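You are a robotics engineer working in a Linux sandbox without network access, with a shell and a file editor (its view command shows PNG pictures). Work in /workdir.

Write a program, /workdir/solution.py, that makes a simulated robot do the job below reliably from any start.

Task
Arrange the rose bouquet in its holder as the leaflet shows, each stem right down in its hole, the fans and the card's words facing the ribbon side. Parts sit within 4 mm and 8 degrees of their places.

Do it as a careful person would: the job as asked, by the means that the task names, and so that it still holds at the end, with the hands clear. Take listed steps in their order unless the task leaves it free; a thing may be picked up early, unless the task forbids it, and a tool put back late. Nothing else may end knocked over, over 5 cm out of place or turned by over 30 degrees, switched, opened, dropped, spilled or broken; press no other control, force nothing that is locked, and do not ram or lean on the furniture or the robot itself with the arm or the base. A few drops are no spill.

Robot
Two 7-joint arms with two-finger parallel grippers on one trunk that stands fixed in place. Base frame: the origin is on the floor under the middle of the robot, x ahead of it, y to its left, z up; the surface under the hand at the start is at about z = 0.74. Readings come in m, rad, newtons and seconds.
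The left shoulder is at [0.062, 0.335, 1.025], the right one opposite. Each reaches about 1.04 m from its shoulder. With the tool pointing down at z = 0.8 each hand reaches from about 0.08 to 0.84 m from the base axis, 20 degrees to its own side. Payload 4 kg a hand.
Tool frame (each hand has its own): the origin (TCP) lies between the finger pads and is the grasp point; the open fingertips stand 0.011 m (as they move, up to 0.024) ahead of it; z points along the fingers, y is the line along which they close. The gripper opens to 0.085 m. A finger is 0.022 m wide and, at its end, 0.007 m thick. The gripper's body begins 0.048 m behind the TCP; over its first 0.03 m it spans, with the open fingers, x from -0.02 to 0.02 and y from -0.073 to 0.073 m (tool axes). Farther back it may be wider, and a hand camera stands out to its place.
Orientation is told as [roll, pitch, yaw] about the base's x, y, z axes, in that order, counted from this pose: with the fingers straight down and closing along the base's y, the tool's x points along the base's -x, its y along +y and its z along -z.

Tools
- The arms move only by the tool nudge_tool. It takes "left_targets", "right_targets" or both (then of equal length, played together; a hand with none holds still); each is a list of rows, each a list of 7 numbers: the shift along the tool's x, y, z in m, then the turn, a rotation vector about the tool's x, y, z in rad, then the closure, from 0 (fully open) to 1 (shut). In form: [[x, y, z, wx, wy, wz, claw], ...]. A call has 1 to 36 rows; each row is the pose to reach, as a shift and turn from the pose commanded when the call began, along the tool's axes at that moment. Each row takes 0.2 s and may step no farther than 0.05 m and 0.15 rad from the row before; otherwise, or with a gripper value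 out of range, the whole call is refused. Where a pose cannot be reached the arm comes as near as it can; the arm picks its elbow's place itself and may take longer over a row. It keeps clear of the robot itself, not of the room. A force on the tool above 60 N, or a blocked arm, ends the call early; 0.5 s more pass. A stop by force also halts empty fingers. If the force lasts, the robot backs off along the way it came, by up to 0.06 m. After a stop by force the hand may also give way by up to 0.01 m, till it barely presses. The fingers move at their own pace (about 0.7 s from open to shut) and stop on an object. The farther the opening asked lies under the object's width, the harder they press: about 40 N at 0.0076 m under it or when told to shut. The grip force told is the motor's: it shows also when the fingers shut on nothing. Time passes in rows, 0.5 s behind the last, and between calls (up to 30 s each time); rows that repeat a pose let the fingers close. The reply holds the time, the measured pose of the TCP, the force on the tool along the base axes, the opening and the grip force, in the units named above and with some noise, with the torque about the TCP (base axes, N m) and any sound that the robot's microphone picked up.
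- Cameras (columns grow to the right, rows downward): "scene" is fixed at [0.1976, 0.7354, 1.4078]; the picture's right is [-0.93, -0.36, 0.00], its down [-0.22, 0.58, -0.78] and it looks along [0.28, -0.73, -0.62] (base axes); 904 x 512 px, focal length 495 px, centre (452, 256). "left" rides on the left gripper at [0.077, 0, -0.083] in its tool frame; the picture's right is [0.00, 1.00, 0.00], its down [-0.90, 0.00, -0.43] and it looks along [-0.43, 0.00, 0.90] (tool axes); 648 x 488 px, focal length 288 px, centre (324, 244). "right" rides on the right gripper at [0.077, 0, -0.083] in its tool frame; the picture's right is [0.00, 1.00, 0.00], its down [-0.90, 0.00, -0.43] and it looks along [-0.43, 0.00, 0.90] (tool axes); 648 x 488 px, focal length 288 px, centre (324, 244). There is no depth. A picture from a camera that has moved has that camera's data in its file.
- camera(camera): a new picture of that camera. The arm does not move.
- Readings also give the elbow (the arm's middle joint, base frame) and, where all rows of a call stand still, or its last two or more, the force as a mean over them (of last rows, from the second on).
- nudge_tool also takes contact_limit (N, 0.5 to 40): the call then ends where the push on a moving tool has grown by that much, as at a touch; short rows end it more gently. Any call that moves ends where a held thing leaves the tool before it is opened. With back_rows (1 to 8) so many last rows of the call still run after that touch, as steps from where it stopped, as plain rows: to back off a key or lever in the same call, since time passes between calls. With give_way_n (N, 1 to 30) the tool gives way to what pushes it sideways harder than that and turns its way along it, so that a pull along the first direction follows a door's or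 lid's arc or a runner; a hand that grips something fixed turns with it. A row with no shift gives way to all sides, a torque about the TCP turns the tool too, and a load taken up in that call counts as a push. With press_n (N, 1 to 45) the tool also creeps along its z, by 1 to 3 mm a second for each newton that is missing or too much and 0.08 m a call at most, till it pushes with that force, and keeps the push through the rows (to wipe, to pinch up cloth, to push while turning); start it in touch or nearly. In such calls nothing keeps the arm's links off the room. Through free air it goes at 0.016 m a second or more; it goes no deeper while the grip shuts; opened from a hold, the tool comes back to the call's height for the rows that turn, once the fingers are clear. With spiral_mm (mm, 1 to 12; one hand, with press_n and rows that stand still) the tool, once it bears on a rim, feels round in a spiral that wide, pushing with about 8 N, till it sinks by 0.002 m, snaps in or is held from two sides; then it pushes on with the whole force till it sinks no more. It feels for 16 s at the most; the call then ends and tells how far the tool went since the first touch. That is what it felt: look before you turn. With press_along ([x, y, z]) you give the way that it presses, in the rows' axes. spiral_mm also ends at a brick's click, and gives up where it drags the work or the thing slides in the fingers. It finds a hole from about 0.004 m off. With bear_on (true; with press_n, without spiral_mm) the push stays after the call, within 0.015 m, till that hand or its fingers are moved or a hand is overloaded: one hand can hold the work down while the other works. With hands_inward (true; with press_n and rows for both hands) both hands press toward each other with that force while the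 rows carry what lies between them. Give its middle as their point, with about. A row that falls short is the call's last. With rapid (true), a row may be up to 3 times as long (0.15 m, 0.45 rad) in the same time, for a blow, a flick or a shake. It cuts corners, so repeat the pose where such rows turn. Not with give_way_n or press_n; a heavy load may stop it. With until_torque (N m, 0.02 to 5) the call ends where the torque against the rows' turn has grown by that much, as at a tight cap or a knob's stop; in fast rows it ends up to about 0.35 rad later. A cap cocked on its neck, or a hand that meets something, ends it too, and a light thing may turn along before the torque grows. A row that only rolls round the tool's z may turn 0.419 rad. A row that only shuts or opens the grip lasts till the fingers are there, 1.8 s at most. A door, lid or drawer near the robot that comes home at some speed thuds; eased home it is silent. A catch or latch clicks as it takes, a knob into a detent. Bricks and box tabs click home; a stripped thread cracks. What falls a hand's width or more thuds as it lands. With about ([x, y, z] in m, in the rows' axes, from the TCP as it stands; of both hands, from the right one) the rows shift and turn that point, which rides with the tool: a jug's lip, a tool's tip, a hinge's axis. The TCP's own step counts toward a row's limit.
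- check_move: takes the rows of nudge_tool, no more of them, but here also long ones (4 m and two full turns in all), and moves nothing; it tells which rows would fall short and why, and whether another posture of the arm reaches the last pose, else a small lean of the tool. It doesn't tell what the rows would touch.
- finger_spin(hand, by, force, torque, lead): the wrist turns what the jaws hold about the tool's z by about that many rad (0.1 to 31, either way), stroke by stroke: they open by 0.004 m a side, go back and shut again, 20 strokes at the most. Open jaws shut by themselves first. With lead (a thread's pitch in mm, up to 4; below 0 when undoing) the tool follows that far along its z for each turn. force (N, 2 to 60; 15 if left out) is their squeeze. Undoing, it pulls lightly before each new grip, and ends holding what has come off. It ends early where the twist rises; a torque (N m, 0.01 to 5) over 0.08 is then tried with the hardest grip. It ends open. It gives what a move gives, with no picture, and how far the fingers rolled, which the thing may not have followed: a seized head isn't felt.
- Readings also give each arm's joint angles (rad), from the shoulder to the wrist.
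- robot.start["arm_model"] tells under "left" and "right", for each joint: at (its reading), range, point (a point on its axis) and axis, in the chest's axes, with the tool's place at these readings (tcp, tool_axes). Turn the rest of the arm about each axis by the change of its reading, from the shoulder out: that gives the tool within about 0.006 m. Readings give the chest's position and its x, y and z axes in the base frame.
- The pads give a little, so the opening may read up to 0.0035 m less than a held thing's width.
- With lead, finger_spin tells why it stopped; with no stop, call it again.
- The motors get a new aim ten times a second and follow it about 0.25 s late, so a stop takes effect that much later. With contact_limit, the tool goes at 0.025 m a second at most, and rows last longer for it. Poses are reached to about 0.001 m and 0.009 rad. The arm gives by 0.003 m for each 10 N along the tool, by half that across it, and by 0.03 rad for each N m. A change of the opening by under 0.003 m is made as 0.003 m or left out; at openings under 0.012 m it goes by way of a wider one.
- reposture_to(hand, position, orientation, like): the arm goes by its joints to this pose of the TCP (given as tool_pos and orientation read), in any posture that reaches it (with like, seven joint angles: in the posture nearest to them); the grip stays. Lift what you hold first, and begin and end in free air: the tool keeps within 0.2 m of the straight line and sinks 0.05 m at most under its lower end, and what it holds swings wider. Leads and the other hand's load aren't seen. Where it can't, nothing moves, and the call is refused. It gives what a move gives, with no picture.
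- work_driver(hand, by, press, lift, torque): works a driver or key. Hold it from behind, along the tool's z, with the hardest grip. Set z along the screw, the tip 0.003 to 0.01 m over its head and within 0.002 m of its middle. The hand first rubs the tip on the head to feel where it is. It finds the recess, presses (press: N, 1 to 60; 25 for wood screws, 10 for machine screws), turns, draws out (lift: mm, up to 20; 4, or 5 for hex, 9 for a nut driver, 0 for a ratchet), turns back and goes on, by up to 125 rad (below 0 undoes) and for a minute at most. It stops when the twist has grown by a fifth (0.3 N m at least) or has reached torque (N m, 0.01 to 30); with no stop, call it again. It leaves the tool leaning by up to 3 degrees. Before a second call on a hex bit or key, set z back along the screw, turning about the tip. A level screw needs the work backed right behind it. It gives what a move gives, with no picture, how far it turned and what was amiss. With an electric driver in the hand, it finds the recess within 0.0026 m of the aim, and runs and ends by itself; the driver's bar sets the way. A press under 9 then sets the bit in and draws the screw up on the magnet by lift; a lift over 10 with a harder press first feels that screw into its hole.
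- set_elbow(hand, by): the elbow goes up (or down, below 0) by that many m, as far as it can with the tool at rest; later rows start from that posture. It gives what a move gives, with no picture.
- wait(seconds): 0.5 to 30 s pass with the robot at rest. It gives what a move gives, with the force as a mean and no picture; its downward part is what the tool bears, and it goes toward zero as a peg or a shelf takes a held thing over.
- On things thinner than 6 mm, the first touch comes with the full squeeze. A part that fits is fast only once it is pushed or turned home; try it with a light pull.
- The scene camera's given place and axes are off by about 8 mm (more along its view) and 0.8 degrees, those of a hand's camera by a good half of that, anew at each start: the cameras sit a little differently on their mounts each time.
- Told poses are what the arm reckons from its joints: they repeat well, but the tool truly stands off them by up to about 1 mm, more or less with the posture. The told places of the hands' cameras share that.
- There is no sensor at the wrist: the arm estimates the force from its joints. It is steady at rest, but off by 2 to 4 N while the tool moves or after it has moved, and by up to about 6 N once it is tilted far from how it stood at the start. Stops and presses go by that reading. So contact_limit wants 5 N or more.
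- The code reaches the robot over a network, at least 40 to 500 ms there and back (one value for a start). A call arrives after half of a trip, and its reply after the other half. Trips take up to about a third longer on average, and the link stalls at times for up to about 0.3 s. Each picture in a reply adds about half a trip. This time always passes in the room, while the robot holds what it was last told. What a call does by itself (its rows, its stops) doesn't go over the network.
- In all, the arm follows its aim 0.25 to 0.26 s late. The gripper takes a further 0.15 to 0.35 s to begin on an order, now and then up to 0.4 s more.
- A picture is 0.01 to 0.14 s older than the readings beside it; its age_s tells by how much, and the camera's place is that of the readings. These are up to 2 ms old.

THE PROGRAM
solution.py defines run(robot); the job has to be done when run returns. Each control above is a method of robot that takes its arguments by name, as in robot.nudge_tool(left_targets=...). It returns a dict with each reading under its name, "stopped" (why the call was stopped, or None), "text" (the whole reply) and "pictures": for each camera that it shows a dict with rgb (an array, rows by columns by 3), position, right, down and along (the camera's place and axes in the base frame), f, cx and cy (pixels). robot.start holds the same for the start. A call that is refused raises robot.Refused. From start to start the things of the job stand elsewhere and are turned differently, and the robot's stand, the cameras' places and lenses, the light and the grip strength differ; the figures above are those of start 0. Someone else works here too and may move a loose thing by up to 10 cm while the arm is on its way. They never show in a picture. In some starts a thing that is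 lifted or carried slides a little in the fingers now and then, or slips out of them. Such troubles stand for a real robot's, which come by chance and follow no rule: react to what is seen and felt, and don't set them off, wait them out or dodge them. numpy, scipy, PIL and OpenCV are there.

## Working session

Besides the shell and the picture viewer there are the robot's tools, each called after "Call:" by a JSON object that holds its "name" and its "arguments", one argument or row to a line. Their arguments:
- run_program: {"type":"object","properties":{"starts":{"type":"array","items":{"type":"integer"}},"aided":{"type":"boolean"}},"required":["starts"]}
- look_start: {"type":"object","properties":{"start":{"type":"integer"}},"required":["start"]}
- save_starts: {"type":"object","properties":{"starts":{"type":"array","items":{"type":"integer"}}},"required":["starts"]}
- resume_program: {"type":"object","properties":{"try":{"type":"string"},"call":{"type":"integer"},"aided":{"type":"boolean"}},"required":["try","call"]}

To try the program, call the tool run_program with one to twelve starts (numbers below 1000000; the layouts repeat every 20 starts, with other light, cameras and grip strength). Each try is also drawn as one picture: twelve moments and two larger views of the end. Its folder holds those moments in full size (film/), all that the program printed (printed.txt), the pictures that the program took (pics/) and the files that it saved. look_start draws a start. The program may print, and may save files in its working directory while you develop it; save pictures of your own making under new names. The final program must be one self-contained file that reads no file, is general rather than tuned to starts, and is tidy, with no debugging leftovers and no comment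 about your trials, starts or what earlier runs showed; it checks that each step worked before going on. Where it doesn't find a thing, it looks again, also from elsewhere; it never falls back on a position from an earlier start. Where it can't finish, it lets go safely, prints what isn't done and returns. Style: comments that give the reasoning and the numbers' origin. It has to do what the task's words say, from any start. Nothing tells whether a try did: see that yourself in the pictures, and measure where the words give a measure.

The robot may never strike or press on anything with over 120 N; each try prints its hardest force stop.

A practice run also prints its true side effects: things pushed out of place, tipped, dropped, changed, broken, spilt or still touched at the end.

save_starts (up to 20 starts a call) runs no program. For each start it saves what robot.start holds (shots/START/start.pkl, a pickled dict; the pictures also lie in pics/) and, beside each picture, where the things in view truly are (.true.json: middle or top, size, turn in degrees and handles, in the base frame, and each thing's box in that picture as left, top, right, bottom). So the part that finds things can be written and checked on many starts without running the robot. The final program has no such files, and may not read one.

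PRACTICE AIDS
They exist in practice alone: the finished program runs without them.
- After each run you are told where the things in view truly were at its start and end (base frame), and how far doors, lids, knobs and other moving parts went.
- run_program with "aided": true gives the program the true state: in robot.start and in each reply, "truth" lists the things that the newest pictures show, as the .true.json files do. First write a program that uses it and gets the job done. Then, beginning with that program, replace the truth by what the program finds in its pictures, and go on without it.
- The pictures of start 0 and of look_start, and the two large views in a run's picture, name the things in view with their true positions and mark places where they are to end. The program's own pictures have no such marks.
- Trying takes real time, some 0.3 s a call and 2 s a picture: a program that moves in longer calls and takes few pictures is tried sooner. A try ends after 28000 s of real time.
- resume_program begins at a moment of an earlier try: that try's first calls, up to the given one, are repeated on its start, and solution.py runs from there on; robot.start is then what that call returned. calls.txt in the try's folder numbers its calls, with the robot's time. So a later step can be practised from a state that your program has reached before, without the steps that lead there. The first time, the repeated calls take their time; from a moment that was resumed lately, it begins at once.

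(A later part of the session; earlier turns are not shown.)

```bash
cd /workdir && cat src/d_things.py
```

```text
# ----------------------------------------------------------------------------------------------
# The things of the job. Their sizes were measured in close pictures from the hands' cameras.
# ----------------------------------------------------------------------------------------------

TABLE, BOARD = 0.740, 0.748          # the table's top, and that of the boards that the parts come on


def lattice(x, y, z):
    return np.stack(np.meshgrid(x, y, z, indexing="ij"), -1).reshape(-1, 3)


def sleeve(radius, low, high, rings, around=6):
    """Points that wind round the z axis."""
    angles = np.arange(rings * around) * (2 * np.pi / around + 0.1)
    return np.column_stack([radius * np.cos(angles), radius * np.sin(angles), np.linspace(low, high, len(angles))])


def outline(corners, spacing):
    """Points along the closed line through these corners."""
    corners = np.asarray(corners, float)
    return np.vstack([np.linspace(a, b, int(length(b - a) / spacing) + 1, endpoint=False)
                      for a, b in zip(corners, np.roll(corners, -1, 0))])


@dataclass(eq=False)
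class Grip:
    """A way to hold a part."""
    place: np.ndarray      # the tool's pose in the part's frame
    width: float           # the part's width there
    cost: float
    final: bool            # whether the part can be set into the holder with it

    @property
    def opening(self):
        """5 mm to spare on each side covers the error of a close look."""
        return np.clip(self.width + 0.010, 0.016, FULL_OPENING)

    @property
    def release(self):
        """Fingers that let go are centred on the part and need less room."""
        return np.clip(self.width + 0.006, 0.013, FULL_OPENING)


def grips(height, width, slants, reaches, final, flips=(0,), cost=0.0):
    """Grips across the part's y at a point of its z. The tool comes from above, slanted about that y
    by so many degrees, and the fingertips reach so far past the point; the first reach is the best."""
    found = []
    for slant, (rank, reach), flip in itertools.product(slants, enumerate(reaches), flips):
        axes = turn(flip * Z) @ turn(slant * DEG * Y) @ TOOL_AT_REST
        place = pose(height * Z + axes[:, 2] * (reach - fingertip(width)), axes)
        found.append(Grip(place, width, cost + 0.4 * rank + final * abs(slant) / 50, final))
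    return found


def stick_grips(height, slants):
    """For the card or a fan that has fallen. A corner of each pad goes down beside the stick at this height,
    as far past it as the ground allows. Only a hand that slants toward the top can stand it up."""
    found = []
    for slant in both_ways(*slants):
        rise, run = np.sin(abs(slant) * DEG), np.cos(slant * DEG)
        for rank, past in enumerate((0.007, 0.005, 0.003)):
            reach = (past - 0.011 * abs(run)) / rise
            found += grips(height + reach * run - 0.011 * rise * np.sign(run), STEM, [slant], [reach], False, (np.pi / 2, -np.pi / 2), 0.6 * rank)
    return found


def sheet_grips(heights, asides, width):
    """By the faces, from above, at each height with its slants. The first height is the best: the deeper the
    grip, the farther the sheet can slide before it is lost. Off its middle the fingers may get past a sprig."""
    return [replace(grip, place=shifted(grip.place, aside * X)) for rank, (height, slants) in enumerate(heights.items())
            for aside in asides for grip in grips(height, width, both_ways(*slants), (0.011,), True, (0, np.pi), 0.8 * rank + 40 * abs(aside))]


def both_ways(*slants):
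    return sorted({sign * slant for slant in slants for sign in (-1, 1)})


@dataclass(eq=False)
class Bed:
    """A way to put a part down on a spot of the table whose x points at the shoulder."""
    release: np.ndarray    # its pose when the fingers open
    rest: np.ndarray       # and when it has settled
    cost: float


@dataclass(eq=False)
class Mark:
    """Points of a thing that have a colour; with a weight below zero, points that don't have it."""
    colour: str
    weight: float
    points: np.ndarray
    flat: bool = False     # they lie on a sheet across the thing's y


@dataclass(eq=False)
class Kind:
    """A sort of thing, in its own frame."""
    name: str
    solids: list           # the room that it takes
    marks: list            # its looks
    colours: set           # all the colours that it may show
    middle: np.ndarray     # the point that a fit turns it about
    grips: list = ()
    turns: tuple = (0,)    # the turns about its z that leave it the same
    size: float = 0.0      # its length along z
    bare: float = 0.0      # how much of that is bare stem
    beds: list = ()
    sure: float = 0.35     # the score that tells it from what only looks like it
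    mouths: list = ()      # of a board: the holes in which a part can be stood


@dataclass(eq=False)
class Thing:
    kind: Kind
    place: np.ndarray
    score: float = 1.0     # how well the last pictures of it agreed, from -1 to 1
    standing: bool = False  # whether its stem is in a hole
    laid: int = 0          # how often the robot has laid it down

    @property
    def middle(self):
        return carry(self.place, self.kind.middle)

    @property
    def certain(self):
        return self.score > self.kind.sure

    @property
    def axis(self):
        return self.place[:3, 2]

    def solids(self, place=None):
        return [solid.at(self.place if place is None else place) for solid in self.kind.solids]


# Whatever has a stem has its origin at the stem's tip and its z along the stem. The card and the
# fans face along their -y.
ALL_ROUND = tuple(np.arange(24) * 15 * DEG)
STEM = 0.0047


def flower_beds(size, thickness, lying):
    """For a flower that lies with its axis so many degrees off the upright. The wrist comes at it best
    if its head points 70 degrees beside the shoulder. Where the hand is in the way, one end is set
    down and the other falls."""
    def on_table(tilt):
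        axes = turn(tilt * DEG * Y)
        lowest = min(-STEM / 2, 0.8 * size * axes[2, 2] - thickness / 2 * axes[0, 2], size * axes[2, 2] - thickness / 3)
        return pose([-size / 2, 0, -lowest], axes)

    return [Bed(spun(aside * DEG) @ on_table(lying + off), spun(aside * DEG) @ on_table(lying), abs(abs(aside) - 70) / 60 + abs(off) / 15)
            for aside in both_ways(20, 45, 70, 95) for off in (0, -20, -45, 20)]


def rose(colour):
    head = np.vstack([sleeve(radius, s, s, 1, 9) @ turn(100 * s * Z) for s, radius in
                      ((0.080, 0.011), (0.086, 0.0155), (0.093, 0.0175), (0.100, 0.018), (0.106, 0.0145), (0.094, 0.007))])
    return Kind(f"{colour} rose",
                [Solid.rod(0.0025, 0, 0.047), Solid.rod(0.015, 0.047, 0.076), Solid.rod(0.0205, 0.076, 0.108)],
                [Mark(colour, 1, head), Mark("green", 1, sleeve(0, 0.003, 0.05, 3)), Mark("green", 0.5, sleeve(0.006, 0.054, 0.070, 2)),
                 Mark("green", 0.3, sleeve(0, 0.002, 0.009, 1, 3)), Mark("green", -0.3, sleeve(0, -0.010, -0.003, 1, 3))],
                {colour, "crimson", "green", "sage"}, 0.094 * Z, turns=ALL_ROUND, size=0.108, bare=0.045,
                beds=flower_beds(0.108, 0.041, 80),
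                grips=grips(0.094, 0.041, both_ways(0, 15, 30, 40, 50, 60), (0.014, 0.009, 0.004), True)
                + grips(0.094, 0.041, both_ways(75, 90, 110, 130), (0.012, 0.007), False)
                + grips(0.030, STEM, both_ways(90, 103), (0.006, 0.004), False, cost=0.5)
                + grips(0.022, STEM, both_ways(60, 77, 120, 135, 150), (0.005, 0.001), False, cost=0.5))


RED, PINK, WHITE = ROSES = rose("red"), rose("pink"), rose("white")

EUCALYPTUS = Kind("eucalyptus sprig", [Solid.rod(0.0025, 0, 0.064), Solid.rod(0.015, 0.064, 0.158)],
                  [Mark("green", 1, sleeve(0, 0.04, 0.153, 6)), Mark("green", 0.5, sleeve(0, 0.003, 0.04, 2)),
                   Mark("sage", 1, sleeve(0.005, 0.066, 0.154, 8)), Mark("green", -0.3, sleeve(0.011, 0.005, 0.055, 3)),
                   Mark("green", -0.2, np.outer([-0.010, -0.007, -0.004, 0.163, 0.166, 0.169], Z))],
                  {"green", "sage"}, 0.110 * Z, turns=ALL_ROUND, size=0.158, bare=0.064,
                  beds=flower_beds(0.158, 0.030, 92),
                  # Its round leaves hold well only in pads that run along them, so it is rather taken by the stem.
                  grips=grips(0.136, 0.029, [0], (0.011,), True)
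                  + grips(0.045, STEM, both_ways(62, 70, 78), (0.006,), True, cost=-0.4)
                  + grips(0.035, STEM, both_ways(45, 53), (0.005,), True, cost=0.5)
                  + grips(0.136, 0.031, both_ways(15), (0.011,), True, cost=1)
                  + grips(0.136, 0.033, both_ways(30, 45, 60), (0.011,), True, cost=6)
                  + [grip for height in (0.02, 0.045) for grip in grips(height, STEM, both_ways(65, 90, 115), (0.006, 0.003), False, cost=0.3)]
                  + [grip for height in (0.085, 0.11, 0.13) for grip in grips(height, 0.034, both_ways(65, 90, 115), (0.012, 0.008), False, cost=2.5)])

# The card and the fans can be laid flat only when they are held by the stick, past which the fingers
# reach. Else, as a last resort, they are let go with their tips on the table.
SHEET_BEDS = [Bed(shifted(place, 0.005 * Z), place, abs(abs(aside) - 60) / 60) for aside in both_ways(0, 30, 60, 90) for face in (-90, 90)
              for place in [spun(aside * DEG) @ pose([-0.085, 0, 0.003], turn(90 * DEG * Y)) @ spun(face * DEG)]]
SHEET_BEDS += [Bed(spun(aside), spun(aside), 8) for aside in np.arange(4) * np.pi / 2]

# The card is blank between its words and the line that frames them.
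CARD_MARGIN = [[x, 0, z] for x, z in ((-0.0225, 0.1255), (0.0225, 0.1255), (0.0225, 0.1545), (-0.0225, 0.1545))]
CARD = Kind("card", [Solid.rod(0.0025, 0, 0.12), Solid.box((-0.028, 0.028), (-0.002, 0.002), (0.12, 0.16))],
            [Mark("white", 1, outline(CARD_MARGIN, 0.005), True), Mark("gold", 0.5, sleeve(0, 0.025, 0.115, 3)),
             Mark("gold", -0.5, lattice([-0.007, 0.007], 0, np.linspace(0.025, 0.11, 9)))],
            {"white", "gold", "pink", "crimson"}, 0.14 * Z, size=0.160, bare=0.12, beds=SHEET_BEDS,
            grips=sheet_grips({0.138: (0, 15, 30, 45), 0.147: (0, 15, 30, 45, 60)}, [0], 0.002)
            + stick_grips(0.05, (50, 60, 68, 85, 110)) + stick_grips(0.1, (50, 68, 85, 110, 130)))


def fan_points(radii, angles, out=0.0):
    """Points on the fan's leaf, which spreads from 45 mm up its stick; each is shifted so far outward."""
    radii, angles = (grid.ravel() for grid in np.meshgrid(radii, np.multiply(angles, DEG)))
    return np.column_stack([radii * np.sin(angles) + out * np.sign(angles), 0 * radii, 0.045 + radii * np.cos(angles)])


# Its pale stick is hard to tell from the table, so the edges of the leaf have to show where that is.
FAN = Kind("fan", [Solid.rod(0.0025, 0, 0.05)] + [Solid.box((-half, half), (-0.004, 0.004), z) for half, z in
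                                                  ((0.018, (0.045, 0.085)), (0.038, (0.085, 0.13)), (0.062, (0.13, 0.195)))],
           [Mark("crimson", 1, fan_points(np.linspace(0.015, 0.13, 8), [-20, -10, 0, 10, 20]), True),
            Mark("gold", 0.7, fan_points([0.145], np.linspace(-22, 22, 15)), True)]
           + [Mark("crimson", -0.7 * side, fan_points(np.linspace(0.003, 0.13, 10), [-24, 24], 0.002 * side), True) for side in (-1, 1)]
           + [Mark("crimson", 0.15 * side, sleeve(0, 0.045 + 0.002 * side, 0.045 + 0.008 * side, 1, 3)) for side in (-1, 1)],
           {"crimson", "gold", "red", "pink"}, 0.13 * Z, size=0.195, bare=0.045, sure=0.6, beds=SHEET_BEDS,
           grips=sheet_grips({0.149: (0, 15), 0.161: (0, 15, 30), 0.174: (0, 15, 30, 45)}, both_ways(0, 0.015), 0.004)
           + stick_grips(0.041, (50, 60, 68, 85)) + stick_grips(0.018, (110, 130)))
SHEETS = CARD, FAN


def strip(name, height):
    """A foam strip: its origin is in the middle of its top, its x along it.

    To set it in, the fingers take only its top 14 mm, since the strip in the next bay is no more than
    20 mm lower. One that has toppled is taken by another face and stood on its end, where the
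    fingers can get at its top.
    """
    middle, half = -height / 2 * Z, np.array([0.104, 0.022, height / 2])
    section = lattice(0, [-0.02, 0.02], [-0.002, 0.002 - height])
    edges = [np.linspace(-0.102 * X, 0.102 * X, 18) + corner for corner in section]
    edges += [outline(section[[0, 1, 3, 2]], 0.012) + end * X for end in (-0.102, 0.102)]
    found = []
    for quarter, slant, along in itertools.product(range(4), both_ways(0, 15, 30, 45, 60), both_ways(0, 0.02, 0.04, 0.06, 0.085)):
        if slant * along > 0 if abs(slant) >= 45 else quarter == 0:     # a hand that slants far leans outward
            face = pose(middle + along * X, turn(quarter * np.pi / 2 * X))
            depths = np.array([0.022] if quarter else [0.014, 0.011])
            reaches = (depths - 0.011 * np.sin(abs(slant) * DEG)) / np.cos(slant * DEG)
            for grip in grips(half[2 - quarter % 2], 2 * half[1 + quarter % 2], [slant], reaches, quarter == 0):
                cost = 15 * abs(along) if grip.final else 2 + 15 * abs(abs(along) - 0.06)
                found.append(replace(grip, place=face @ grip.place, cost=grip.cost + cost))
    upright = [(spun(yaw * DEG) @ pose(height * Z), 0) for yaw in range(0, 180, 30)]
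    on_end = [(spun(aside * DEG) @ pose(0.104 * Z - middle[2] * X, turn(90 * DEG * Y)), 1.5) for aside in both_ways(0, 35, 70, 105)]
    return Kind(name, [Solid(pose(middle), half)], [Mark("green", 1, np.vstack(edges))], {"green", "sage"}, 0 * Z,
                turns=(0, np.pi), size=height, sure=0.6, grips=found,
                beds=[Bed(place, place, cost) for place, cost in upright + on_end])


LOW, MEDIUM, TALL = STRIPS = strip("low strip", 0.044), strip("medium strip", 0.064), strip("tall strip", 0.084)
STRIP_HOLES = {LOW: [-0.052, 0, 0.052], MEDIUM: [-0.078, -0.026, 0.026, 0.078], TALL: [-0.090, -0.046, 0, 0.046, 0.090]}

# The holder's origin is on the table under its middle; the ribbon is on its -y side. Its sides
# slope up from the low front to the high back, behind which the fans' sockets stand.
HOLDER_FLOOR = 0.006
BAYS = {LOW: -0.057, MEDIUM: -0.008, TALL: 0.041}
STRIP_DEPTHS = {LOW: 0.037, MEDIUM: 0.050, TALL: 0.064}      # how far the rim rises beside each bay
SOCKETS = np.array([[-0.066, 0.075, 0.070], [0.066, 0.075, 0.070]])


def holder_rim(out, down=0.0):
    """Points this far outside the inner edge of the holder's gold rim."""
    x, front, back = 0.1045 + out, -0.0792 - out, 0.0632 + out
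    return outline([[-x, front, 0.0305], [x, front, 0.0305], [x, back, 0.0685], [-x, back, 0.0685]], 0.012) - down * Z


HOLDER = Kind("holder",
              [Solid.box((-0.1085, 0.1085), y, (0, top)) for y, top in (((-0.088, -0.079), 0.032), ((0.063, 0.068), 0.070))]
              + [Solid.box((side * 0.1045, side * 0.1085), y, (0, top)) for side in (-1, 1) for y, top in
                 (((-0.080, -0.033), 0.043), ((-0.033, 0.016), 0.056), ((0.016, 0.064), 0.069))]
              + [Solid.rod(0.008, socket * [1, 1, 0.3], socket) for socket in SOCKETS]
              + [Solid.box((-0.1085, 0.1085), (-0.08, 0.064), (0, HOLDER_FLOOR))],
              [Mark("crimson", 1, holder_rim(-0.0014)), Mark("crimson", -1, holder_rim(0.0014)), Mark("gold", 0.4, holder_rim(0.0018)),
               Mark("crimson", 0.4, holder_rim(-0.003, 0.012)), Mark("crimson", -0.3, holder_rim(0.008, -0.003)),
               Mark("gold", 0.1, np.vstack([sleeve(0.0055, 0, 0, 1) + socket for socket in SOCKETS]))],
              {"crimson", "gold", "red", "pink", "white"}, 0.04 * Z)


def board(name, blocks, mouths, marks):
    """One of the two loose, dark boards that the parts come on. Its origin is on the table under its middle.
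    A stem goes through one of its blocks and stands on the board itself."""
    top = BOARD - TABLE
    rims = [Mark("pine", np.sign(out), outline(lattice([-0.15 - out, 0.15 + out], [-0.12 - out, 0.12 + out], top)[[0, 1, 3, 2]], 0.03))
            for out in (-0.004, 0.007)]
    return Kind(name, blocks + [Solid.box((-0.15, 0.15), (-0.12, 0.12), (0, top))], marks + rims, set(), 0 * Z, mouths=mouths)


RAIL_X = np.array([-0.11625, -0.03875, 0.03875, 0.11625])
RACK = board("rack", [Solid.box((x - 0.012, x + 0.012), (-0.09, 0.09), (0, 0.030)) for x in RAIL_X], lattice(RAIL_X, [-0.078, 0, 0.078], 0.030),
             [Mark("pine", 1.5, lattice(np.add.outer(RAIL_X, [-0.009, 0.009]).ravel(), np.linspace(-0.087, 0.087, 9), 0.030)),
              Mark("pine", -1.5, lattice(np.linspace(-0.0775, 0.0775, 3), np.linspace(-0.1, 0.1, 7), 0.008)),
              Mark("pine", 0.5, lattice(RAIL_X, [-0.086, 0.086], 0.030)), Mark("pine", -0.5, lattice(RAIL_X, [-0.098, 0.098], 0.030))])

# The other board bears the foam strips, and a stand for each fan.
STANDS = np.array([[0.0945, 0.054, 0.034], [0.1335, -0.0505, 0.034]])
TRAY = board("fans' stand", [Solid.box((x - 0.013, x + 0.013), (y - 0.013, y + 0.013), (0, top)) for x, y, top in STANDS], STANDS,
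             [Mark("pine", 0.3, np.vstack([sleeve(0.008, 0, 0, 1) + mouth for mouth in STANDS]))])

# The leaflet's origin is in the middle of its lower edge; it leans back along its x by 30 degrees.
LEAFLET_FACE = pose(axes=turn(30 * DEG * Y))
LEAFLET = Kind("leaflet", [Solid.box((0, 0.004), (-0.212, 0.212), (0, 0.307)).at(LEAFLET_FACE),
                           Solid.box((0, 0.197), (-0.212, 0.212), (0, 0.004))],
               [Mark("wood", sign, carry(LEAFLET_FACE, points)) for sign, gap in ((-1, -0.004), (1, 0.005)) for points in
                (lattice(0, np.linspace(-0.2, 0.2, 20), 0) - gap * np.array([0.5, 0, 0.9]),
                 lattice(0, [-0.21 - gap, 0.21 + gap], np.linspace(0.005, 0.15, 10)))],
               {"white", "green", "sage", "red", "pink", "crimson", "gold"}, 0 * Z)
# Its lowest row of panels, against which parts may lean, is blank but for two pictures.
LEAFLET_PRINT = [Solid.box((0, 0.001), y, z).at(LEAFLET_FACE) for y, z in
                 (((-0.212, 0.212), (0.098, 0.307)), ((0.066, 0.139), (0.012, 0.092)), ((-0.149, -0.053), (0.012, 0.084)))]

# The table's origin is its near right corner. Walls stand behind it and on its right; from a hand's
# height up they are taken as 30 mm nearer, for the sake of the arm's bulging joints. Its top is taken
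# to go on beyond its free edges, so that no hand gets under it.
TABLE_DEPTH, TABLE_WIDTH = 0.825, 1.55
WALLS = [wall for nearer, up in ((0, -0.2), (0.03, 0.11)) for wall in
         (Solid.box((TABLE_DEPTH - nearer, 1.5), (-1, 2), (up, 2)), Solid.box((-1, 1.5), (-1, 0.01 + nearer), (up, 2)))]
TABLE_TOP = Kind("table", [Solid.box((-0.2, TABLE_DEPTH), (0, TABLE_WIDTH + 0.2), (-0.2, 0))] + WALLS,
                 [Mark("wood", np.sign(inside), points) for inside in (0.008, -0.008) for points in
                  (lattice(inside, np.linspace(0.05, 1.2, 20), 0), lattice(np.linspace(0.05, 0.6, 20), inside, 0))],
                 set(), 0.6 * Y)


# ----------------------------------------------------------------------------------------------
# The leaflet's arrangement
# ----------------------------------------------------------------------------------------------

@dataclass(eq=False)
class Slot:
    """The place of one part in the holder."""
    step: int
    name: str
    kind: Kind
    mouth: np.ndarray      # in the holder's frame: a hole's mouth, or the middle of a strip's top
    depth: float = 0.0     # of the hole
    foam: "Slot" = None    # the slot of the strip that the hole is in
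    part: Thing = None
    board: Thing = None    # for a hole that only stands a part up for a while: the board that it is in, whose frame then counts


FOAM_DEPTH, SOCKET_DEPTH = 0.036, 0.035      # as felt with a stem


def arrangement():
    """The slots in the leaflet's order. Within its step for the back row the roses come first: the
    hand could not reach down to them beside the taller sprigs."""
    tops = {kind: np.array([0, BAYS[kind], HOLDER_FLOOR + kind.size]) for kind in STRIPS}
    slots = [Slot(step, kind.name, kind, tops[kind]) for step, kind in enumerate(STRIPS)]
    rows = {LOW: ("front", [(3, PINK), (3, WHITE), (3, PINK)]),
            MEDIUM: ("middle", [(4, RED), (4, WHITE), (4, WHITE), (4, RED)]),
            TALL: ("back", [(6, EUCALYPTUS), (5, RED), (7, CARD), (5, RED), (6, EUCALYPTUS)])}
    for foam, (row, parts) in rows.items():
        for number, (x, (step, kind)) in enumerate(zip(STRIP_HOLES[foam], parts), 1):
            slots.append(Slot(step, f"{kind.name} in hole {number} of the {row} row", kind, tops[foam] + x * X,
                              FOAM_DEPTH, slots[STRIPS.index(foam)]))
    slots += [Slot(8, f"fan in socket {number}", FAN, socket, SOCKET_DEPTH) for number, socket in enumerate(SOCKETS, 1)]
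    return sorted(slots, key=lambda slot: slot.step)
```

```bash
cd /workdir && sed -n 1,309p src/c_arm.py; cat exp/debug.py | head -120
```

```text
# ----------------------------------------------------------------------------------------------
# The robot: its shape, its kinematics and its moves
# ----------------------------------------------------------------------------------------------

FULL_OPENING = 0.0853
TOOL_AT_REST = np.diag([-1.0, 1.0, -1.0])          # the tool's axes at roll = pitch = yaw = 0
CAMERA_PLACE = np.array([0.077, 0.0, -0.083])      # in the tool frame, as the manual gives it
ROW_SHIFT, ROW_TURN, MOST_ROWS = 0.048, 0.145, 36  # just under what nudge_tool allows
TOUCH = 6.0                                        # N: the force reading wanders by up to 4 N in a move


class Setback(Exception):
    """A step did not work; the job looks again and has another go."""


class Surprise(Setback):
    """Things are not as they were thought to be, and the whole table has to be looked at anew."""


def fingertip(opening):
    """How far the fingertips stand ahead of the TCP: they swing forward as they close."""
    return np.interp(opening, [0.017, 0.051, 0.068, FULL_OPENING], [0.0245, 0.021, 0.017, 0.011])


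def finger_solids(opening):
    """Both fingers in the tool frame: a thin end, the thicker rest of the pad, and the knuckle."""
    tip, inner = fingertip(opening), opening / 2
    return [Solid.box((-wide, wide), (side * inner, side * (inner + thick)), (tip - back, tip - front))
            for side in (-1, 1)
            for wide, thick, front, back in ((0.011, 0.007, 0, 0.007), (0.011, 0.013, 0.007, 0.039),
                                             (0.018, 0.034, 0.039, 0.065))]


# The rest of the hand in the tool frame, measured in pictures that the other hand took of it.
HAND_SOLIDS = [
    Solid.box((-0.020, 0.020), (-0.074, 0.074), (-0.085, -0.046)),    # palm and finger links
    Solid.rod(0.040, -0.15, -0.075),                                   # motor housing
    Solid.box((-0.057, -0.03), (-0.018, 0.018), (-0.120, -0.081)),    # connector
    Solid.box((0.03, 0.100), (-0.022, 0.022), (-0.118, -0.080)),      # camera on its bracket
    Solid.box((0.03, 0.082), (-0.046, 0.046), (-0.168, -0.138)),      # module on the wrist
    Solid.rod(0.048, -0.33, -0.15),                                    # wrist
]
HAND_SKINS = [solid.skin(0.02 if solid.half[2] > 0.05 else 0.013) for solid in HAND_SOLIDS]
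LINK_RADIUS = 0.055
AMPLE_ROOM = 0.025                       # covers the corners that the arm cuts between rows
HIGH_POSTURE = [0.1, 0, 1.4, 0, 1.5]     # joints 2 to 6 with the hand drawn back, high over the table
JOINT_LEVERS = np.array([0.7, 0.7, 0.5, 0.6, 0.4, 0.4, 0.12])   # how far the hand moves per rad, at most


def finger_skins(opening):
    return [solid.skin(0.005 if solid.half[0] < 0.015 else 0.01) for solid in finger_solids(opening)]


class Arm:
    """One arm. `readings` is shared by both arms and always holds the newest reply."""

    def __init__(self, robot, side, readings):
        self.robot, self.side, self.readings = robot, side, readings
        model = robot.start["arm_model"][side]
        chest = pose(robot.start["chest position"], np.transpose(robot.start["chest axes"]))
        self.model_angles = np.array(model["at"])
        self.lowest, self.highest = np.transpose(model["range"])
        self.joint_points = carry(chest, model["point"])
        self.joint_axes = unit(model["axis"] @ chest[:3, :3].T)
        self.model_tool = chest @ pose(model["tcp"], frame(model["tool_axes"][2], model["tool_axes"][0]))
        self.shoulder = self.joint_points[1]
        self.opening = self.width          # the opening that is asked of the fingers
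        self.mount = np.eye(4)             # how the camera truly sits, against what is told
        self.cast = np.zeros(2, np.float32)   # and its colour cast
        self.load = None                   # the thing in the fingers
        self.grip = None                   # the way it was gripped
        self.hold = None                   # and its pose in the tool frame

    # ---- readings

    def read(self, name):
        return np.array(self.readings[f"{self.side}_{name}"], float)

    @property
    def tool(self):
        axes = Rotation.from_euler("xyz", self.read("orientation")).as_matrix() @ TOOL_AT_REST
        return pose(self.read("tool_pos"), axes)

    @property
    def angles(self):
        return self.read("joint angles")

    @property
    def width(self):
        return float(self.read("gripper_width"))

    # ---- kinematics

    def forward(self, angles):
        """Tool poses, joint points and joint axes for rows of joint angles."""
        angles = np.atleast_2d(angles)
        turns = turn((angles - self.model_angles)[..., None] * self.joint_axes)
        axes, shift = np.tile(np.eye(3), (len(angles), 1, 1)), np.zeros((len(angles), 3))
        points, directions = np.empty((2, len(angles), 7, 3))
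        for i in range(7):
            points[:, i], directions[:, i] = axes @ self.joint_points[i] + shift, axes @ self.joint_axes[i]
            axes = axes @ turns[:, i]
            shift = points[:, i] - axes @ self.joint_points[i]
        return pose(shift, axes) @ self.model_tool, points, directions

    def converge(self, goals, seeds, steps=24):
        """Joint angles near the seeds that reach the goals, and whether they do.

        The spare joint keeps the elbow up and the joints off their stops. The last joint is left
        free and wrapped afterwards, since it can be wound either way round.
        """
        angles = np.array(np.broadcast_to(seeds, (len(goals), 7)))
        low, high = self.lowest + 0.1, self.highest - 0.1
        for step in range(steps + 1):
            tools, points, directions = self.forward(angles)
            twist = turn_vector(goals[:, :3, :3] @ tools[:, :3, :3].transpose(0, 2, 1))
            error = np.hstack([goals[:, :3, 3] - tools[:, :3, 3], 0.3 * twist])
            if step == steps:
                break
            swing = np.cross(directions, tools[:, None, :3, 3] - points)
            rates = np.concatenate([swing, 0.3 * directions], 2)
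            ease = 0.5 * (np.maximum(low + 0.3 - angles, 0) - np.maximum(angles - high + 0.3, 0))
            ease[:, 2], ease[:, 6] = -0.3 * angles[:, 2], 0
            ease *= step < steps - 6
            rest = error - np.einsum("nji,nj->ni", rates, ease)
            normal = rates.transpose(0, 2, 1) @ rates + 1e-4 * np.eye(6)
            change = (rates @ np.linalg.solve(normal, rest[..., None]))[..., 0] + ease
            angles += change * np.minimum(1, 0.5 / (np.abs(change).max(1, keepdims=True) + 1e-9))
            angles[:, :6] = np.clip(angles[:, :6], low[:6], high[:6])
        angles[:, 6] = (angles[:, 6] + np.pi) % (2 * np.pi) - np.pi
        # An elbow that is all but straight leaves no reach in hand for corrections.
        sound = (np.abs(angles[:, [2, 4, 6]]) < [0.8, 2.1, 2.8]).all(1) & (angles[:, 3] > 0.4)
        return angles, sound & (length(error) < 0.001)

    def solve(self, goals):
        """The handiest elbow-up posture for each tool pose, and whether there is one."""
        wrists = np.array([[0, 1.3], [1.3, 1.3], [-1.3, 1.3], [0, -0.8]])
        seeds = np.tile([0, 0.6, 0, 1.4, 0, 0, 0], (len(goals), len(wrists), 1))
        seeds[..., 4:6] = wrists
        way = carry(goals, -0.31 * Z) - self.shoulder
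        seeds[..., 0] = np.sign(self.joint_axes[0, 2]) * np.arctan2(way[:, 1], way[:, 0])[:, None]
        angles, reached = self.converge(np.repeat(goals, len(wrists), 0), seeds.reshape(-1, 7))
        angles, reached = angles.reshape(seeds.shape), reached.reshape(seeds.shape[:2])
        best = np.argmin(np.abs(angles[..., 4]) + 1.5 * (angles[..., 5] < 0) + 100 * ~reached, 1)
        rows = np.arange(len(goals))
        return angles[rows, best], reached[rows, best]

    def link_points(self, angles):
        """Points along the middle of the upper arm's outer half and of the forearm."""
        points = self.forward(angles)[1]
        shares = np.linspace(0, 1, 7)[:, None]
        return np.concatenate([points[:, i, None] + shares * (points[:, k, None] - points[:, i, None])
                               for i, k in ((2, 3), (3, 5))], 1)

    def skin(self):
        """Points on the hand and on what it holds, in the tool frame."""
        load = [solid.skin(0.01) for solid in self.load.solids(self.hold)] if self.load else []
        return np.vstack(HAND_SKINS + finger_skins(self.width) + load)

    def room(self, angles, solids):
        """The clearance between the solids and the arm with its load, for rows of joint angles."""
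        hand = clearance(carry(self.forward(angles)[0], self.skin()), solids)
        return np.minimum(hand, clearance(self.link_points(angles), solids, 0.05 + LINK_RADIUS) - LINK_RADIUS)

    def raised(self, angles):
        """This posture and some above it: with the tool lifted straight, or with the arm leaned back."""
        tool = self.forward(angles)[0][0]
        ways = unit([Z, Z - tool[:3, 2], Z + 0.7 * unit(self.shoulder + 0.42 * X - tool[:3, 3])])
        lifted, reached = self.converge(shifted(tool, np.vstack([size * ways for size in (0.06, 0.13, 0.22)])), angles, 12)
        leaned = [angles + size * np.array([0, -1, 0, share, 0, 1 - share, 0]) for size, share in ((0.25, 0), (0.5, 0.5), (0.8, 0.6))]
        return np.vstack([angles, lifted[reached], np.clip(leaned, self.lowest + 0.1, self.highest - 0.1)])

    def escape(self, angles, solids):
        """Postures that lead from this one out of a tight spot, each a step toward more room and rather up than down."""
        way, steps = [angles], 0.012 * sphere(30)
        while len(way) < 14 and self.room(way[-1][None], solids)[0] < AMPLE_ROOM:
            onward, reached = self.converge(shifted(self.forward(way[-1])[0], steps), way[-1], 5)
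            if not reached.any():
                break
            way.append(onward[reached][np.argmax(self.room(onward[reached], solids) + 0.15 * steps[reached, 2])])
        return np.array(way)

    def route(self, goal, solids):
        """Postures that lead to the goal clear of the solids, or None.

        The way may go by a raised posture at either end, and by high ones in between, where the wrist
        is free to turn. It keeps ample room where it can, and less toward an end that has less.
        """
        way_out, way_in = self.escape(self.angles, solids), self.escape(goal, solids)[::-1]
        ends = np.array([way_out[-1], way_in[0]])
        end_points, end_rooms = self.forward(ends)[0][:, :3, 3], self.room(ends, solids) - 0.003
        middles = [], [np.r_[ends[:, 0].mean(), HIGH_POSTURE, ends[:, 6].mean()]], [np.r_[0, HIGH_POSTURE[:3], end[4:]] for end in ends]

        @functools.cache
        def leg(first, last):
            way = np.linspace(first, last, int(np.abs(np.subtract(last, first) * JOINT_LEVERS).max() / 0.02) + 2)[1:]
            needs = (end_rooms + 0.2 * length(self.forward(way)[0][:, None, :3, 3] - end_points)).min(1)
            margin = AMPLE_ROOM
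            for k in range(min(4, len(way))):
                if margin > 0.006:
                    rooms = self.room(way[k::4], solids)
                    margin = rooms[rooms < needs[k::4]].min(initial=margin)
            return way, margin

        options = [np.array([ends[0], first, *middle, last, ends[1]])
                   for first, middle, last in itertools.product(self.raised(ends[0]), middles, self.raised(ends[1]))]
        best, best_margin = None, 0.006
        for corners in sorted(options, key=lambda corners: length(np.diff(corners, axis=0) * JOINT_LEVERS).sum()):
            legs = list(itertools.pairwise(map(tuple, corners)))
            if all(leg(*pair)[1] > best_margin + 0.002 for pair in [legs[0], legs[-1]] + legs[1:-1]):
                best = np.vstack([way_out] + [leg(*pair)[0] for pair in legs] + [way_in])
                best_margin = min(leg(*pair)[1] for pair in legs)
                if best_margin > 0.02:
                    break
        return best

    def solids(self):
        """The arm as it stands, for the other arm to keep clear of."""
        tool, points = self.tool, self.forward(self.angles)[1][0]
        parts = [solid.at(tool) for solid in HAND_SOLIDS + finger_solids(self.width)]
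        parts += [Solid.rod(LINK_RADIUS, points[i], points[k]) for i, k in ((1, 3), (3, 5))]
        parts += [Solid(pose(points[i]), [LINK_RADIUS] * 3, True) for i in (3, 5)]
        return parts + (self.load.solids(tool @ self.hold) if self.load else [])

    # ---- moves

    def call(self, name, **arguments):
        """Makes a call, keeps its readings and returns why it was stopped, if it was."""
        try:
            self.readings.update(getattr(self.robot, name)(**arguments))
        except self.robot.Refused as refusal:
            raise Setback(f"the {self.side} arm refused a move: {refusal}") from refusal
        return self.readings["stopped"]

    def rows(self, tools):
        steps = inverse(self.tool) @ tools
        claw = np.full(len(steps), np.clip(1 - self.opening / FULL_OPENING, 0, 1))
        return np.column_stack([steps[:, :3, 3], turn_vector(steps[:, :3, :3]), claw]).tolist()

    def nudge(self, tools, **options):
        return self.call("nudge_tool", **{f"{self.side}_targets": self.rows(tools)}, **options)

    def glide(self, goal, stride=ROW_SHIFT, **options):
        """Moves the tool straight to a pose near by. Returns why it was stopped, if it was."""
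        step = inverse(self.tool) @ goal
        count = max(length(step[:3, 3]) / stride, length(turn_vector(step[:3, :3])) / ROW_TURN)
        count = int(min(count + 1, MOST_ROWS - 1))
        return self.nudge(between(self.tool, goal, np.minimum(np.arange(1, count + 2) / count, 1)), **options)

    def set_opening(self, opening):
        """Foam that gives under the fingers may end the call early, as if it had left them."""
        self.opening = opening
        if self.nudge(np.array([self.tool] * 3)):
            self.nudge(np.array([self.tool] * 3))

    def holds_something(self):
        """Empty fingers shut to nothing, and without force while they are on their way. The reading is
        noisy by 0.5 mm, and the card only 2 mm thick."""
        for _ in range(4):
            if self.width > 0.0012 and self.read("grasp_force") > 5:
                return True
            self.call("wait", seconds=0.5)
        return False

    def keeps_to(self, way, solids):
        """Whether the arm will stay near each of these postures when it is told only their tool poses.
        It then moves its joints as little as it can, which may take its elbow far from the plan."""
        own = [self.angles]
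        for tool in self.forward(way)[0]:
            own.append(self.converge(tool[None], own[-1], 3)[0][0])
        own = np.array(own[1:])
        own_room, room = (clearance(self.link_points(angles), solids, LINK_RADIUS + AMPLE_ROOM) for angles in (own, way))
        return (np.abs(own - way)[:, :6].max(1) < 0.55) & (own_room > room - 0.01)

    def follow(self, postures, solids):
        """Takes the tool along the way that the joints would take it through these postures, and sets the
        elbow right where it strays."""
        tools = self.forward(postures)[0]
        steps = inverse(tools[:-1]) @ tools[1:]
        turns = length(turn_vector(steps[:, :3, :3]))
        effort = np.cumsum(np.r_[0, np.maximum(length(steps[:, :3, 3]) / ROW_SHIFT, turns / ROW_TURN) + 1e-9])
        marks = np.linspace(0, effort[-1], int(effort[-1] * 1.1) + 2)[1:]
        way = np.column_stack([np.interp(marks, effort, column) for column in postures.T])
        while len(way):
            tools, kept = self.forward(way[:MOST_ROWS - 1])[0], self.keeps_to(way[:MOST_ROWS - 1], solids)
            # Rows are rotation vectors from the call's first pose. Far from it they step wider
            # than the tool turns, and a new call has to begin.
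            rows = np.vstack([np.zeros(7), self.rows(tools)])
            fits = (length(np.diff(rows[:, 3:6], axis=0)) < 0.149) & (length(rows[1:, 3:6]) < 2.6)
            count = max(1, int(np.argmin(np.r_[fits & kept, False])))
            check = self.robot.check_move(**{f"{self.side}_targets": self.rows(tools[:count])})
            if check.get(f"{self.side} hand would fall short"):
                count = min(count, 6)      # by its joints the arm would cut the corners of a longer way
                stopped = self.reposture(way[count - 1])
            else:
                stopped = self.nudge(tools[list(range(count)) + [count - 1] * (count == len(way))])
                if not stopped and (not kept[:count + 1].all() or np.abs(self.angles - way[count - 1]).max() > 0.6):
                    stopped = self.reposture(way[count - 1])
            if stopped:
                raise Surprise(f"the {self.side} arm was stopped on its way: {stopped}")
            way = way[count:]

    def reposture(self, angles):
        goal = self.forward(angles)[0][0]
        orientation = Rotation.from_matrix(goal[:3, :3] @ TOOL_AT_REST).as_euler("xyz")
        return self.call("reposture_to", hand=self.side, position=goal[:3, 3].tolist(),
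                         orientation=orientation.tolist(), like=np.asarray(angles).tolist())
# ---- debugging hooks (never part of the final program)
import os,pickle,time,traceback
np.set_printoptions(precision=4,suppress=True,linewidth=200)
_T=open('trace.txt','w',buffering=1); _S={'pics':0,'truth':[],'calls':0,'t':0,'depth':0}; _L=open('log.pkl','wb')
def _log(*a): print('%4d %6.1f'%(_S['calls'],_S['t']),' '*_S['depth'],*a,file=_T)
def _dump(**k): pickle.dump(k,_L); _L.flush()
def _sl(g): return round(np.arctan2(-g.place[0,2],-g.place[2,2])/DEG)
def _state(sc):
    f=lambda t: t and (t.kind.name,t.place.copy(),t.score,t.standing,t.laid)
    return dict(furn=[f(t) for t in (sc.table,sc.leaflet,sc.boards[0],sc.holder,sc.boards[1])],loose=[f(t) for t in sc.loose],slots=[(s.mouth.copy(),f(s.part)) for s in sc.slots])
def _err(t,place=None):
    place=t.place if place is None else place
    nm=t.kind.name.split(); key={'holder':'holder','rose':'rose','strip':nm[0],'card':'card','sprig':'euc','fan':'fan'}[nm[-1]]
    c=carry(place,{'holder':0.035}.get(key,-t.kind.size/2 if nm[-1]=='strip' else t.kind.size/2)*Z)
    tr=min([x for x in _S['truth'] if key in x['name']],key=lambda x:length(c-x['centre']),default=None)
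    tl=np.arccos(min(1,place[2,2]))/DEG
    return f"{t.kind.name[:5]}@{c.round(3)} t{tl:.0f} s{t.score:.2f}"+(f" err{((c-tr['centre'])*1000).round(1)} tt{tr.get('tilt')}" if tr and length(c-tr['centre'])<0.2 else '')
def _wrap(cls,name,before=None,after=None):
    f=getattr(cls,name)
    def g(*a,**k):
        t0=time.process_time()
        if before: _log('>',name,before(*a,**k)); _S['depth']+=1
        try: r=f(*a,**k)
        except Setback as e: _log('! SETBACK',name,e); raise
        finally: _S['depth']-=bool(before)
        if after: _log('<',name,after(r,*a,**k),'[%.1fs]'%(time.process_time()-t0))
        return r
    setattr(cls,name,g)
class _Robot:
    def __init__(s,r): s._r=r; s.start=r.start; s.Refused=r.Refused
    def __getattr__(s,n):
        f=getattr(s._r,n)
        def g(**k):
            r=f(**k); _S['calls']+=1; _S['t']=r.get('t',_S['t'])
            if _S['calls']>2900: raise KeyboardInterrupt
            if n=='camera':
                _S['pics']+=1; _S['last']=r['pictures'][k['camera']]
                for t in r.get('truth') or []:
                    _S['truth']=[o for o in _S['truth'] if not (o['name']==t['name'] and length(np.subtract(o['centre'],t['centre']))<0.02) and o['n']>_S['pics']-24]+[dict(t,n=_S['pics'])]
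            return r
        return g
_call=Arm.call
def _c(self,name,**k):
    w=self.width; r=_call(self,name,**k)
    if r or 'contact_limit' in k or abs(w-self.width)>0.0015 or name!='nudge_tool':
        _log('  ',self.side[0],name[:5],k.get('contact_limit',''),self.tool[:3,3],'F',self.read('wrist_force').round(1),'w%.1f g%.0f'%(self.width*1e3,self.read('grasp_force')),(r or '')[:70].replace('the force on the tool changed by as much as','TOUCH'))
    return r
Arm.call=_c
_snap=Cell.snap
def _s(self,arm):
    v=_snap(self,arm); v.n=_S['pics']; v.call=_S['calls']
    _dump(what='snap',n=v.n,call=v.call,side=arm.side,pic={k:x for k,x in _S['last'].items() if k!='rgb'},parts=[(s.place,s.half,s.is_round) for s in v.robot_parts],mount=arm.mount,cast=arm.cast,truth=_S['truth'],tools={a.side:a.tool for a in (self.left,self.right)},q={a.side:a.angles for a in (self.left,self.right)})
    return v
Cell.snap=_s
def _b(self,survey,wanted,*a):
    _dump(what='stock',call=_S['calls'],views=[v.n for v in survey.views],state=_state(self),wanted=[self.loose.index(p) for p in wanted]); self._old={p:p.place for p in self.loose}
    return f'pics {[v.call for v in survey.views]}'
_wrap(Scene,'take_stock',_b,lambda r,self,survey,wanted,*a:f'{len(self.loose)} loose'+''.join('\n'+' '*20+('' if p in self._old else 'NEW ')+_err(p) for p in self.loose if p not in self._old or p.place is not self._old[p] or not p.certain))
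def _b2(self,survey,base):
    _dump(what='holder',call=_S['calls'],views=[v.n for v in survey.views],state=_state(self)); return f'pics {[v.call for v in survey.views]}'
_wrap(Scene,'moved',None,lambda r,self,survey,base:f'{base.kind.name} moved {r is not None} {survey.agreement(self.looks(base).marks,base.place):.2f} '+('' if r is None else f'{survey.agreement(self.looks(base).marks,r):.2f} {(r-base.place)[:2,3]*1e3} ')+_b2(self,survey,base))
_wrap(Scene,'measure_holes',None,lambda r,self,*a:_err(self.holder)+' '+' '.join(f'{self.slots.index(s)}:{((s.mouth-n.mouth)[:2]*1e3).round(1)}' for s,n in zip(self.slots,arrangement()) if s in r))
_wrap(Scene,'still_there',None,lambda r,self,part,view:f'{r} {Survey([view]).rate(part.kind.marks[:1],1,part.place[None])[0]:.2f} {_err(part)}')
def _b3(self,parts,slots,*a):
    _dump(what='choose',call=_S['calls'],state=_state(self.scene),parts=[self.scene.loose.index(p) for p in parts],failures=list(self.failures)); return len(parts)
_wrap(Planner,'choose',_b3,lambda p,*a:p and f"{p.arm.side} {_err(p.part)} {'slant %d w%s'%(_sl(p.grip),p.grip.width) if p.grip else 'DRAG %s'%p.pick.way_out} cost {p.cost:.1f} -> {p.slot.name if p.slot else 'LAY'}")
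_wrap(Hands,'pick',lambda self,p:f'{p.part.kind.name} {p.pick.tool[:3,3]}')
_wrap(Hands,'drag',lambda self,p:f'{p.part.kind.name} {p.pick.tool[:3,3]} {p.pick.tool[:3,2]}')
def _g(r,self,arm,*a):
    d=arm.grip.place@arm.hold
    return f"tip {(d[:3,3]*1e3).round(1)} tilt {(d[:2,2]/DEG).round(1)} "+_err(arm.load,arm.tool@arm.hold)
_wrap(Hands,'gauge_stem',lambda *a:'',_g); _wrap(Hands,'gauge_strip',None,_g)
def _fh(r,self,kind,grip):
    _dump(what='gauge',call=_S['calls'],views=[v.n for v in self.views],told=[v.told for v in self.views],kind=kind.name,hold=inverse(grip.place),grip=grip.place,found=r.place); return f'{r.score:.2f} pics {[v.call for v in self.views]}'
_wrap(Survey,'find_held',None,_fh)
_wrap(Planner,'seats',None,None)
def _sb(self,arm,slot,v):
    return f"{slot.name} goal {self.scene.goal(slot)[:3,3]}"
_wrap(Hands,'seat',_sb)
_wrap(Hands,'let_go',lambda self,arm,v:f"off {((arm.tool-v.tool)[:3,3]*1e3).round(1)} mm")
_wrap(Hands,'lay_down',lambda *a:'',lambda r,*a:_err(r))
_route=Arm.route
def _r(self,goal,solids):
    w=_route(self,goal,solids)
    if w is None: _log('NO ROUTE',self.side); _dump(what='route',call=_S['calls'],side=self.side,q=self.angles,goal=goal,solids=[(s.place,s.half,s.is_round) for s in solids],width=self.width,load=self.load and self.load.kind.name,hold=self.hold)
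    return w
Arm.route=_r
_wrap(Job,'inspect',lambda self,arm,slot,*a:arm.side)
_wrap(Job,'look_closely',lambda self,arm,p:arm.side+' '+_err(p))
_wrap(Job,'survey_table',lambda *a:'')
_tn=Job.take_note
def _t(self,f):
    if not isinstance(f,Setback): traceback.print_exception(f,file=_T); _print(''.join(traceback.format_exception(f))[-400:])
    return _tn(self,f)
Job.take_note=_t
_print=print
def print(*a,**k):
    if 'file' in k: return _print(*a,**k)
    _log('PRINT',*a); _S['said']=_S.get('said',0)+1
    if not str(a[0]).startswith('Not done'):
        if _S['said']<=12: _print('%d: %s'%(_S['calls'],str(a[0])[9:90]))
        if _S['said']>_LIMIT: raise KeyboardInterrupt
    elif not _S.get('nd'): _S['nd']=1; _print(*a,'...')
_LIMIT=14
_run=run
def run(robot):
    t0=time.time()
    try: _run(_Robot(robot))
    except KeyboardInterrupt: _print('ABORTED')
    except Exception: traceback.print_exc(file=_T); _print(traceback.format_exc()[-700:])
    _print('real',round(time.time()-t0),'cpu',round(time.process_time()),'pics',_S['pics'])
```

```bash
cd /workdir && cat tmp/ch.py exp/dropsheet.py exp/fancheck.py cond.sh; sed -n '/def by_empty_holes/,/^    def [a-z]/p' src/e_survey.py
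```

```text
# ch.py "(('RUN',call),...)": replay choose, after taking stock anew
import sys; sys.path.insert(0,'/workdir')
from crop import *
ims=[]
for name,call in eval(sys.argv[1]):
    r=Run(name); ls=[l for l in r.all('stock') if l['call']<=call][-1]; c=r.cell(ls); V=r.of(ls); sc=c.scene
    sc.take_stock(sc.survey(V),[sc.loose[i] for i in ls['wanted']])
    P=Planner(c); slots=sc.next_slots(); parts=[p for p in sc.loose if p.certain and p.kind is slots[0].kind and not p.standing]
    print(name,call,[desc(p)+str(p.place[:3,3].round(3)) for p in parts])
    for f in (lambda:P.choose(parts,slots),lambda:P.dragging(parts[0],None)):
        t0=time.time(); p=f()
        print('   ',p and (p.arm.side,p.slot and p.slot.name,p.grip and round(np.arctan2(-p.grip.place[0,2]-p.grip.place[1,2],-p.grip.place[2,2])/DEG),p.pick.tool[:3,3].round(3),p.pick.tool[:3,2].round(2),p.pick.way_out.round(3),round(p.cost,1)),'%.1fs'%(time.time()-t0),flush=True)
    q=parts[0]; ims+=crops(V,carry(q.place,0.07*Z),160,1,4,[q,Thing(q.kind,shifted(q.place,p.pick.way_out))] if p else [q],most=4)
show(ims,4)
# practice only: each sheet is let fall once at the station
_gs=Hands.gauge_stem; _rng=np.random.default_rng(); _dropped=collections.Counter()
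def _gm(self,arm,raised):
    _gs(self,arm,raised)
    k=arm.load.kind; done=sum(1 for s in self.scene.slots if s.kind is k and s.part)
    if k in SHEETS and _dropped[k]<=done:
        _dropped[k]+=1; _log('INDUCED DROP',arm.tool[:3,3],'edge',self.scene.table.place[0,3].round(2)); arm.set_opening(0.016); arm.set_opening(0); self.check_load(arm)
Hands.gauge_stem=_gm
_tn2=Job.take_note; _lost=collections.Counter()
def _t2(self,f):
    if 'no part for' in str(f):
        s=self.scene.next_slots()[0]; _lost[s]+=1
        if _lost[s]>=3: self.scene.slots.remove(s); _print('GAVE UP',s.name); _log('GAVE UP',s.name)
    return _tn2(self,f)
Job.take_note=_t2
_LIMIT=24
# practice only: pictures that frame little but the fans, for their true poses
_fin=Job.finish
def _fc(self):
    try:
        arm=self.planner.nearer_first(self.scene.holder.middle)[0]; H=self.scene.holder.place; got=set()
        for x in (-0.2,0.2,0):
            for az in (0,):
                tg=carry(H,np.array([x,0.1+0.15*(x==0),0.2])); v=self.cell.viewpoint(arm,tg,np.arctan2(*(H[:3,3]-tg)[1::-1]),60*DEG,0.2,self.scene.solids())
                if v is not None and self.cell.reach(arm,v):
                    self.cell.snap(arm)
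                    for t in _S['truth']:
                        if t['n']==_S['pics'] and 'fan' in t['name']: got.add((*(carry(inverse(H),np.array(t['centre']))*1e3).round().astype(int).tolist(),round((t['yaw']-np.arctan2(H[1,0],H[0,0])/DEG+180)%360-180),t['tilt']))
        _print('FANS',sorted(got))
    except Exception as e: _print('fancheck',e)
    _fin(self)
Job.finish=_fc
#!/bin/bash
bash tr.sh $1 ${2:-0} ${3:-9999} 200 | grep -E "< choose|PRINT|INDUCED|< lay_down|> seat|moved True|GAVE|< gauge|NO ROUTE" | sed -E 's/^([0-9]+) [0-9.]+ /\1 /; s/\[[0-9.]+s\]//; s/< choose/C/; s/PRINT Setback:/!!/' | cut -c1-${4:-150}
    def by_empty_holes(self, board):
        """A board's pose, shifted so that its holes meet the dark dots on the level of their mouths."""
        spots = np.vstack([view.on_level(dark_dots(view), TABLE + board.kind.mouths[0, 2]) for view in self.views])
        offsets = ((carry(inverse(board.place), spots)[:, None] - board.kind.mouths) * [1, 1, 0]).reshape(-1, 3)
        offsets = offsets[length(offsets) < 0.007]
        alike = max(length(offsets[:, None] - offsets) < 0.002, key=sum, default=[])
        return board.place @ pose(offsets[alike].mean(0)) if sum(alike) >= 3 else board.place

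    def find_holder(self):
```

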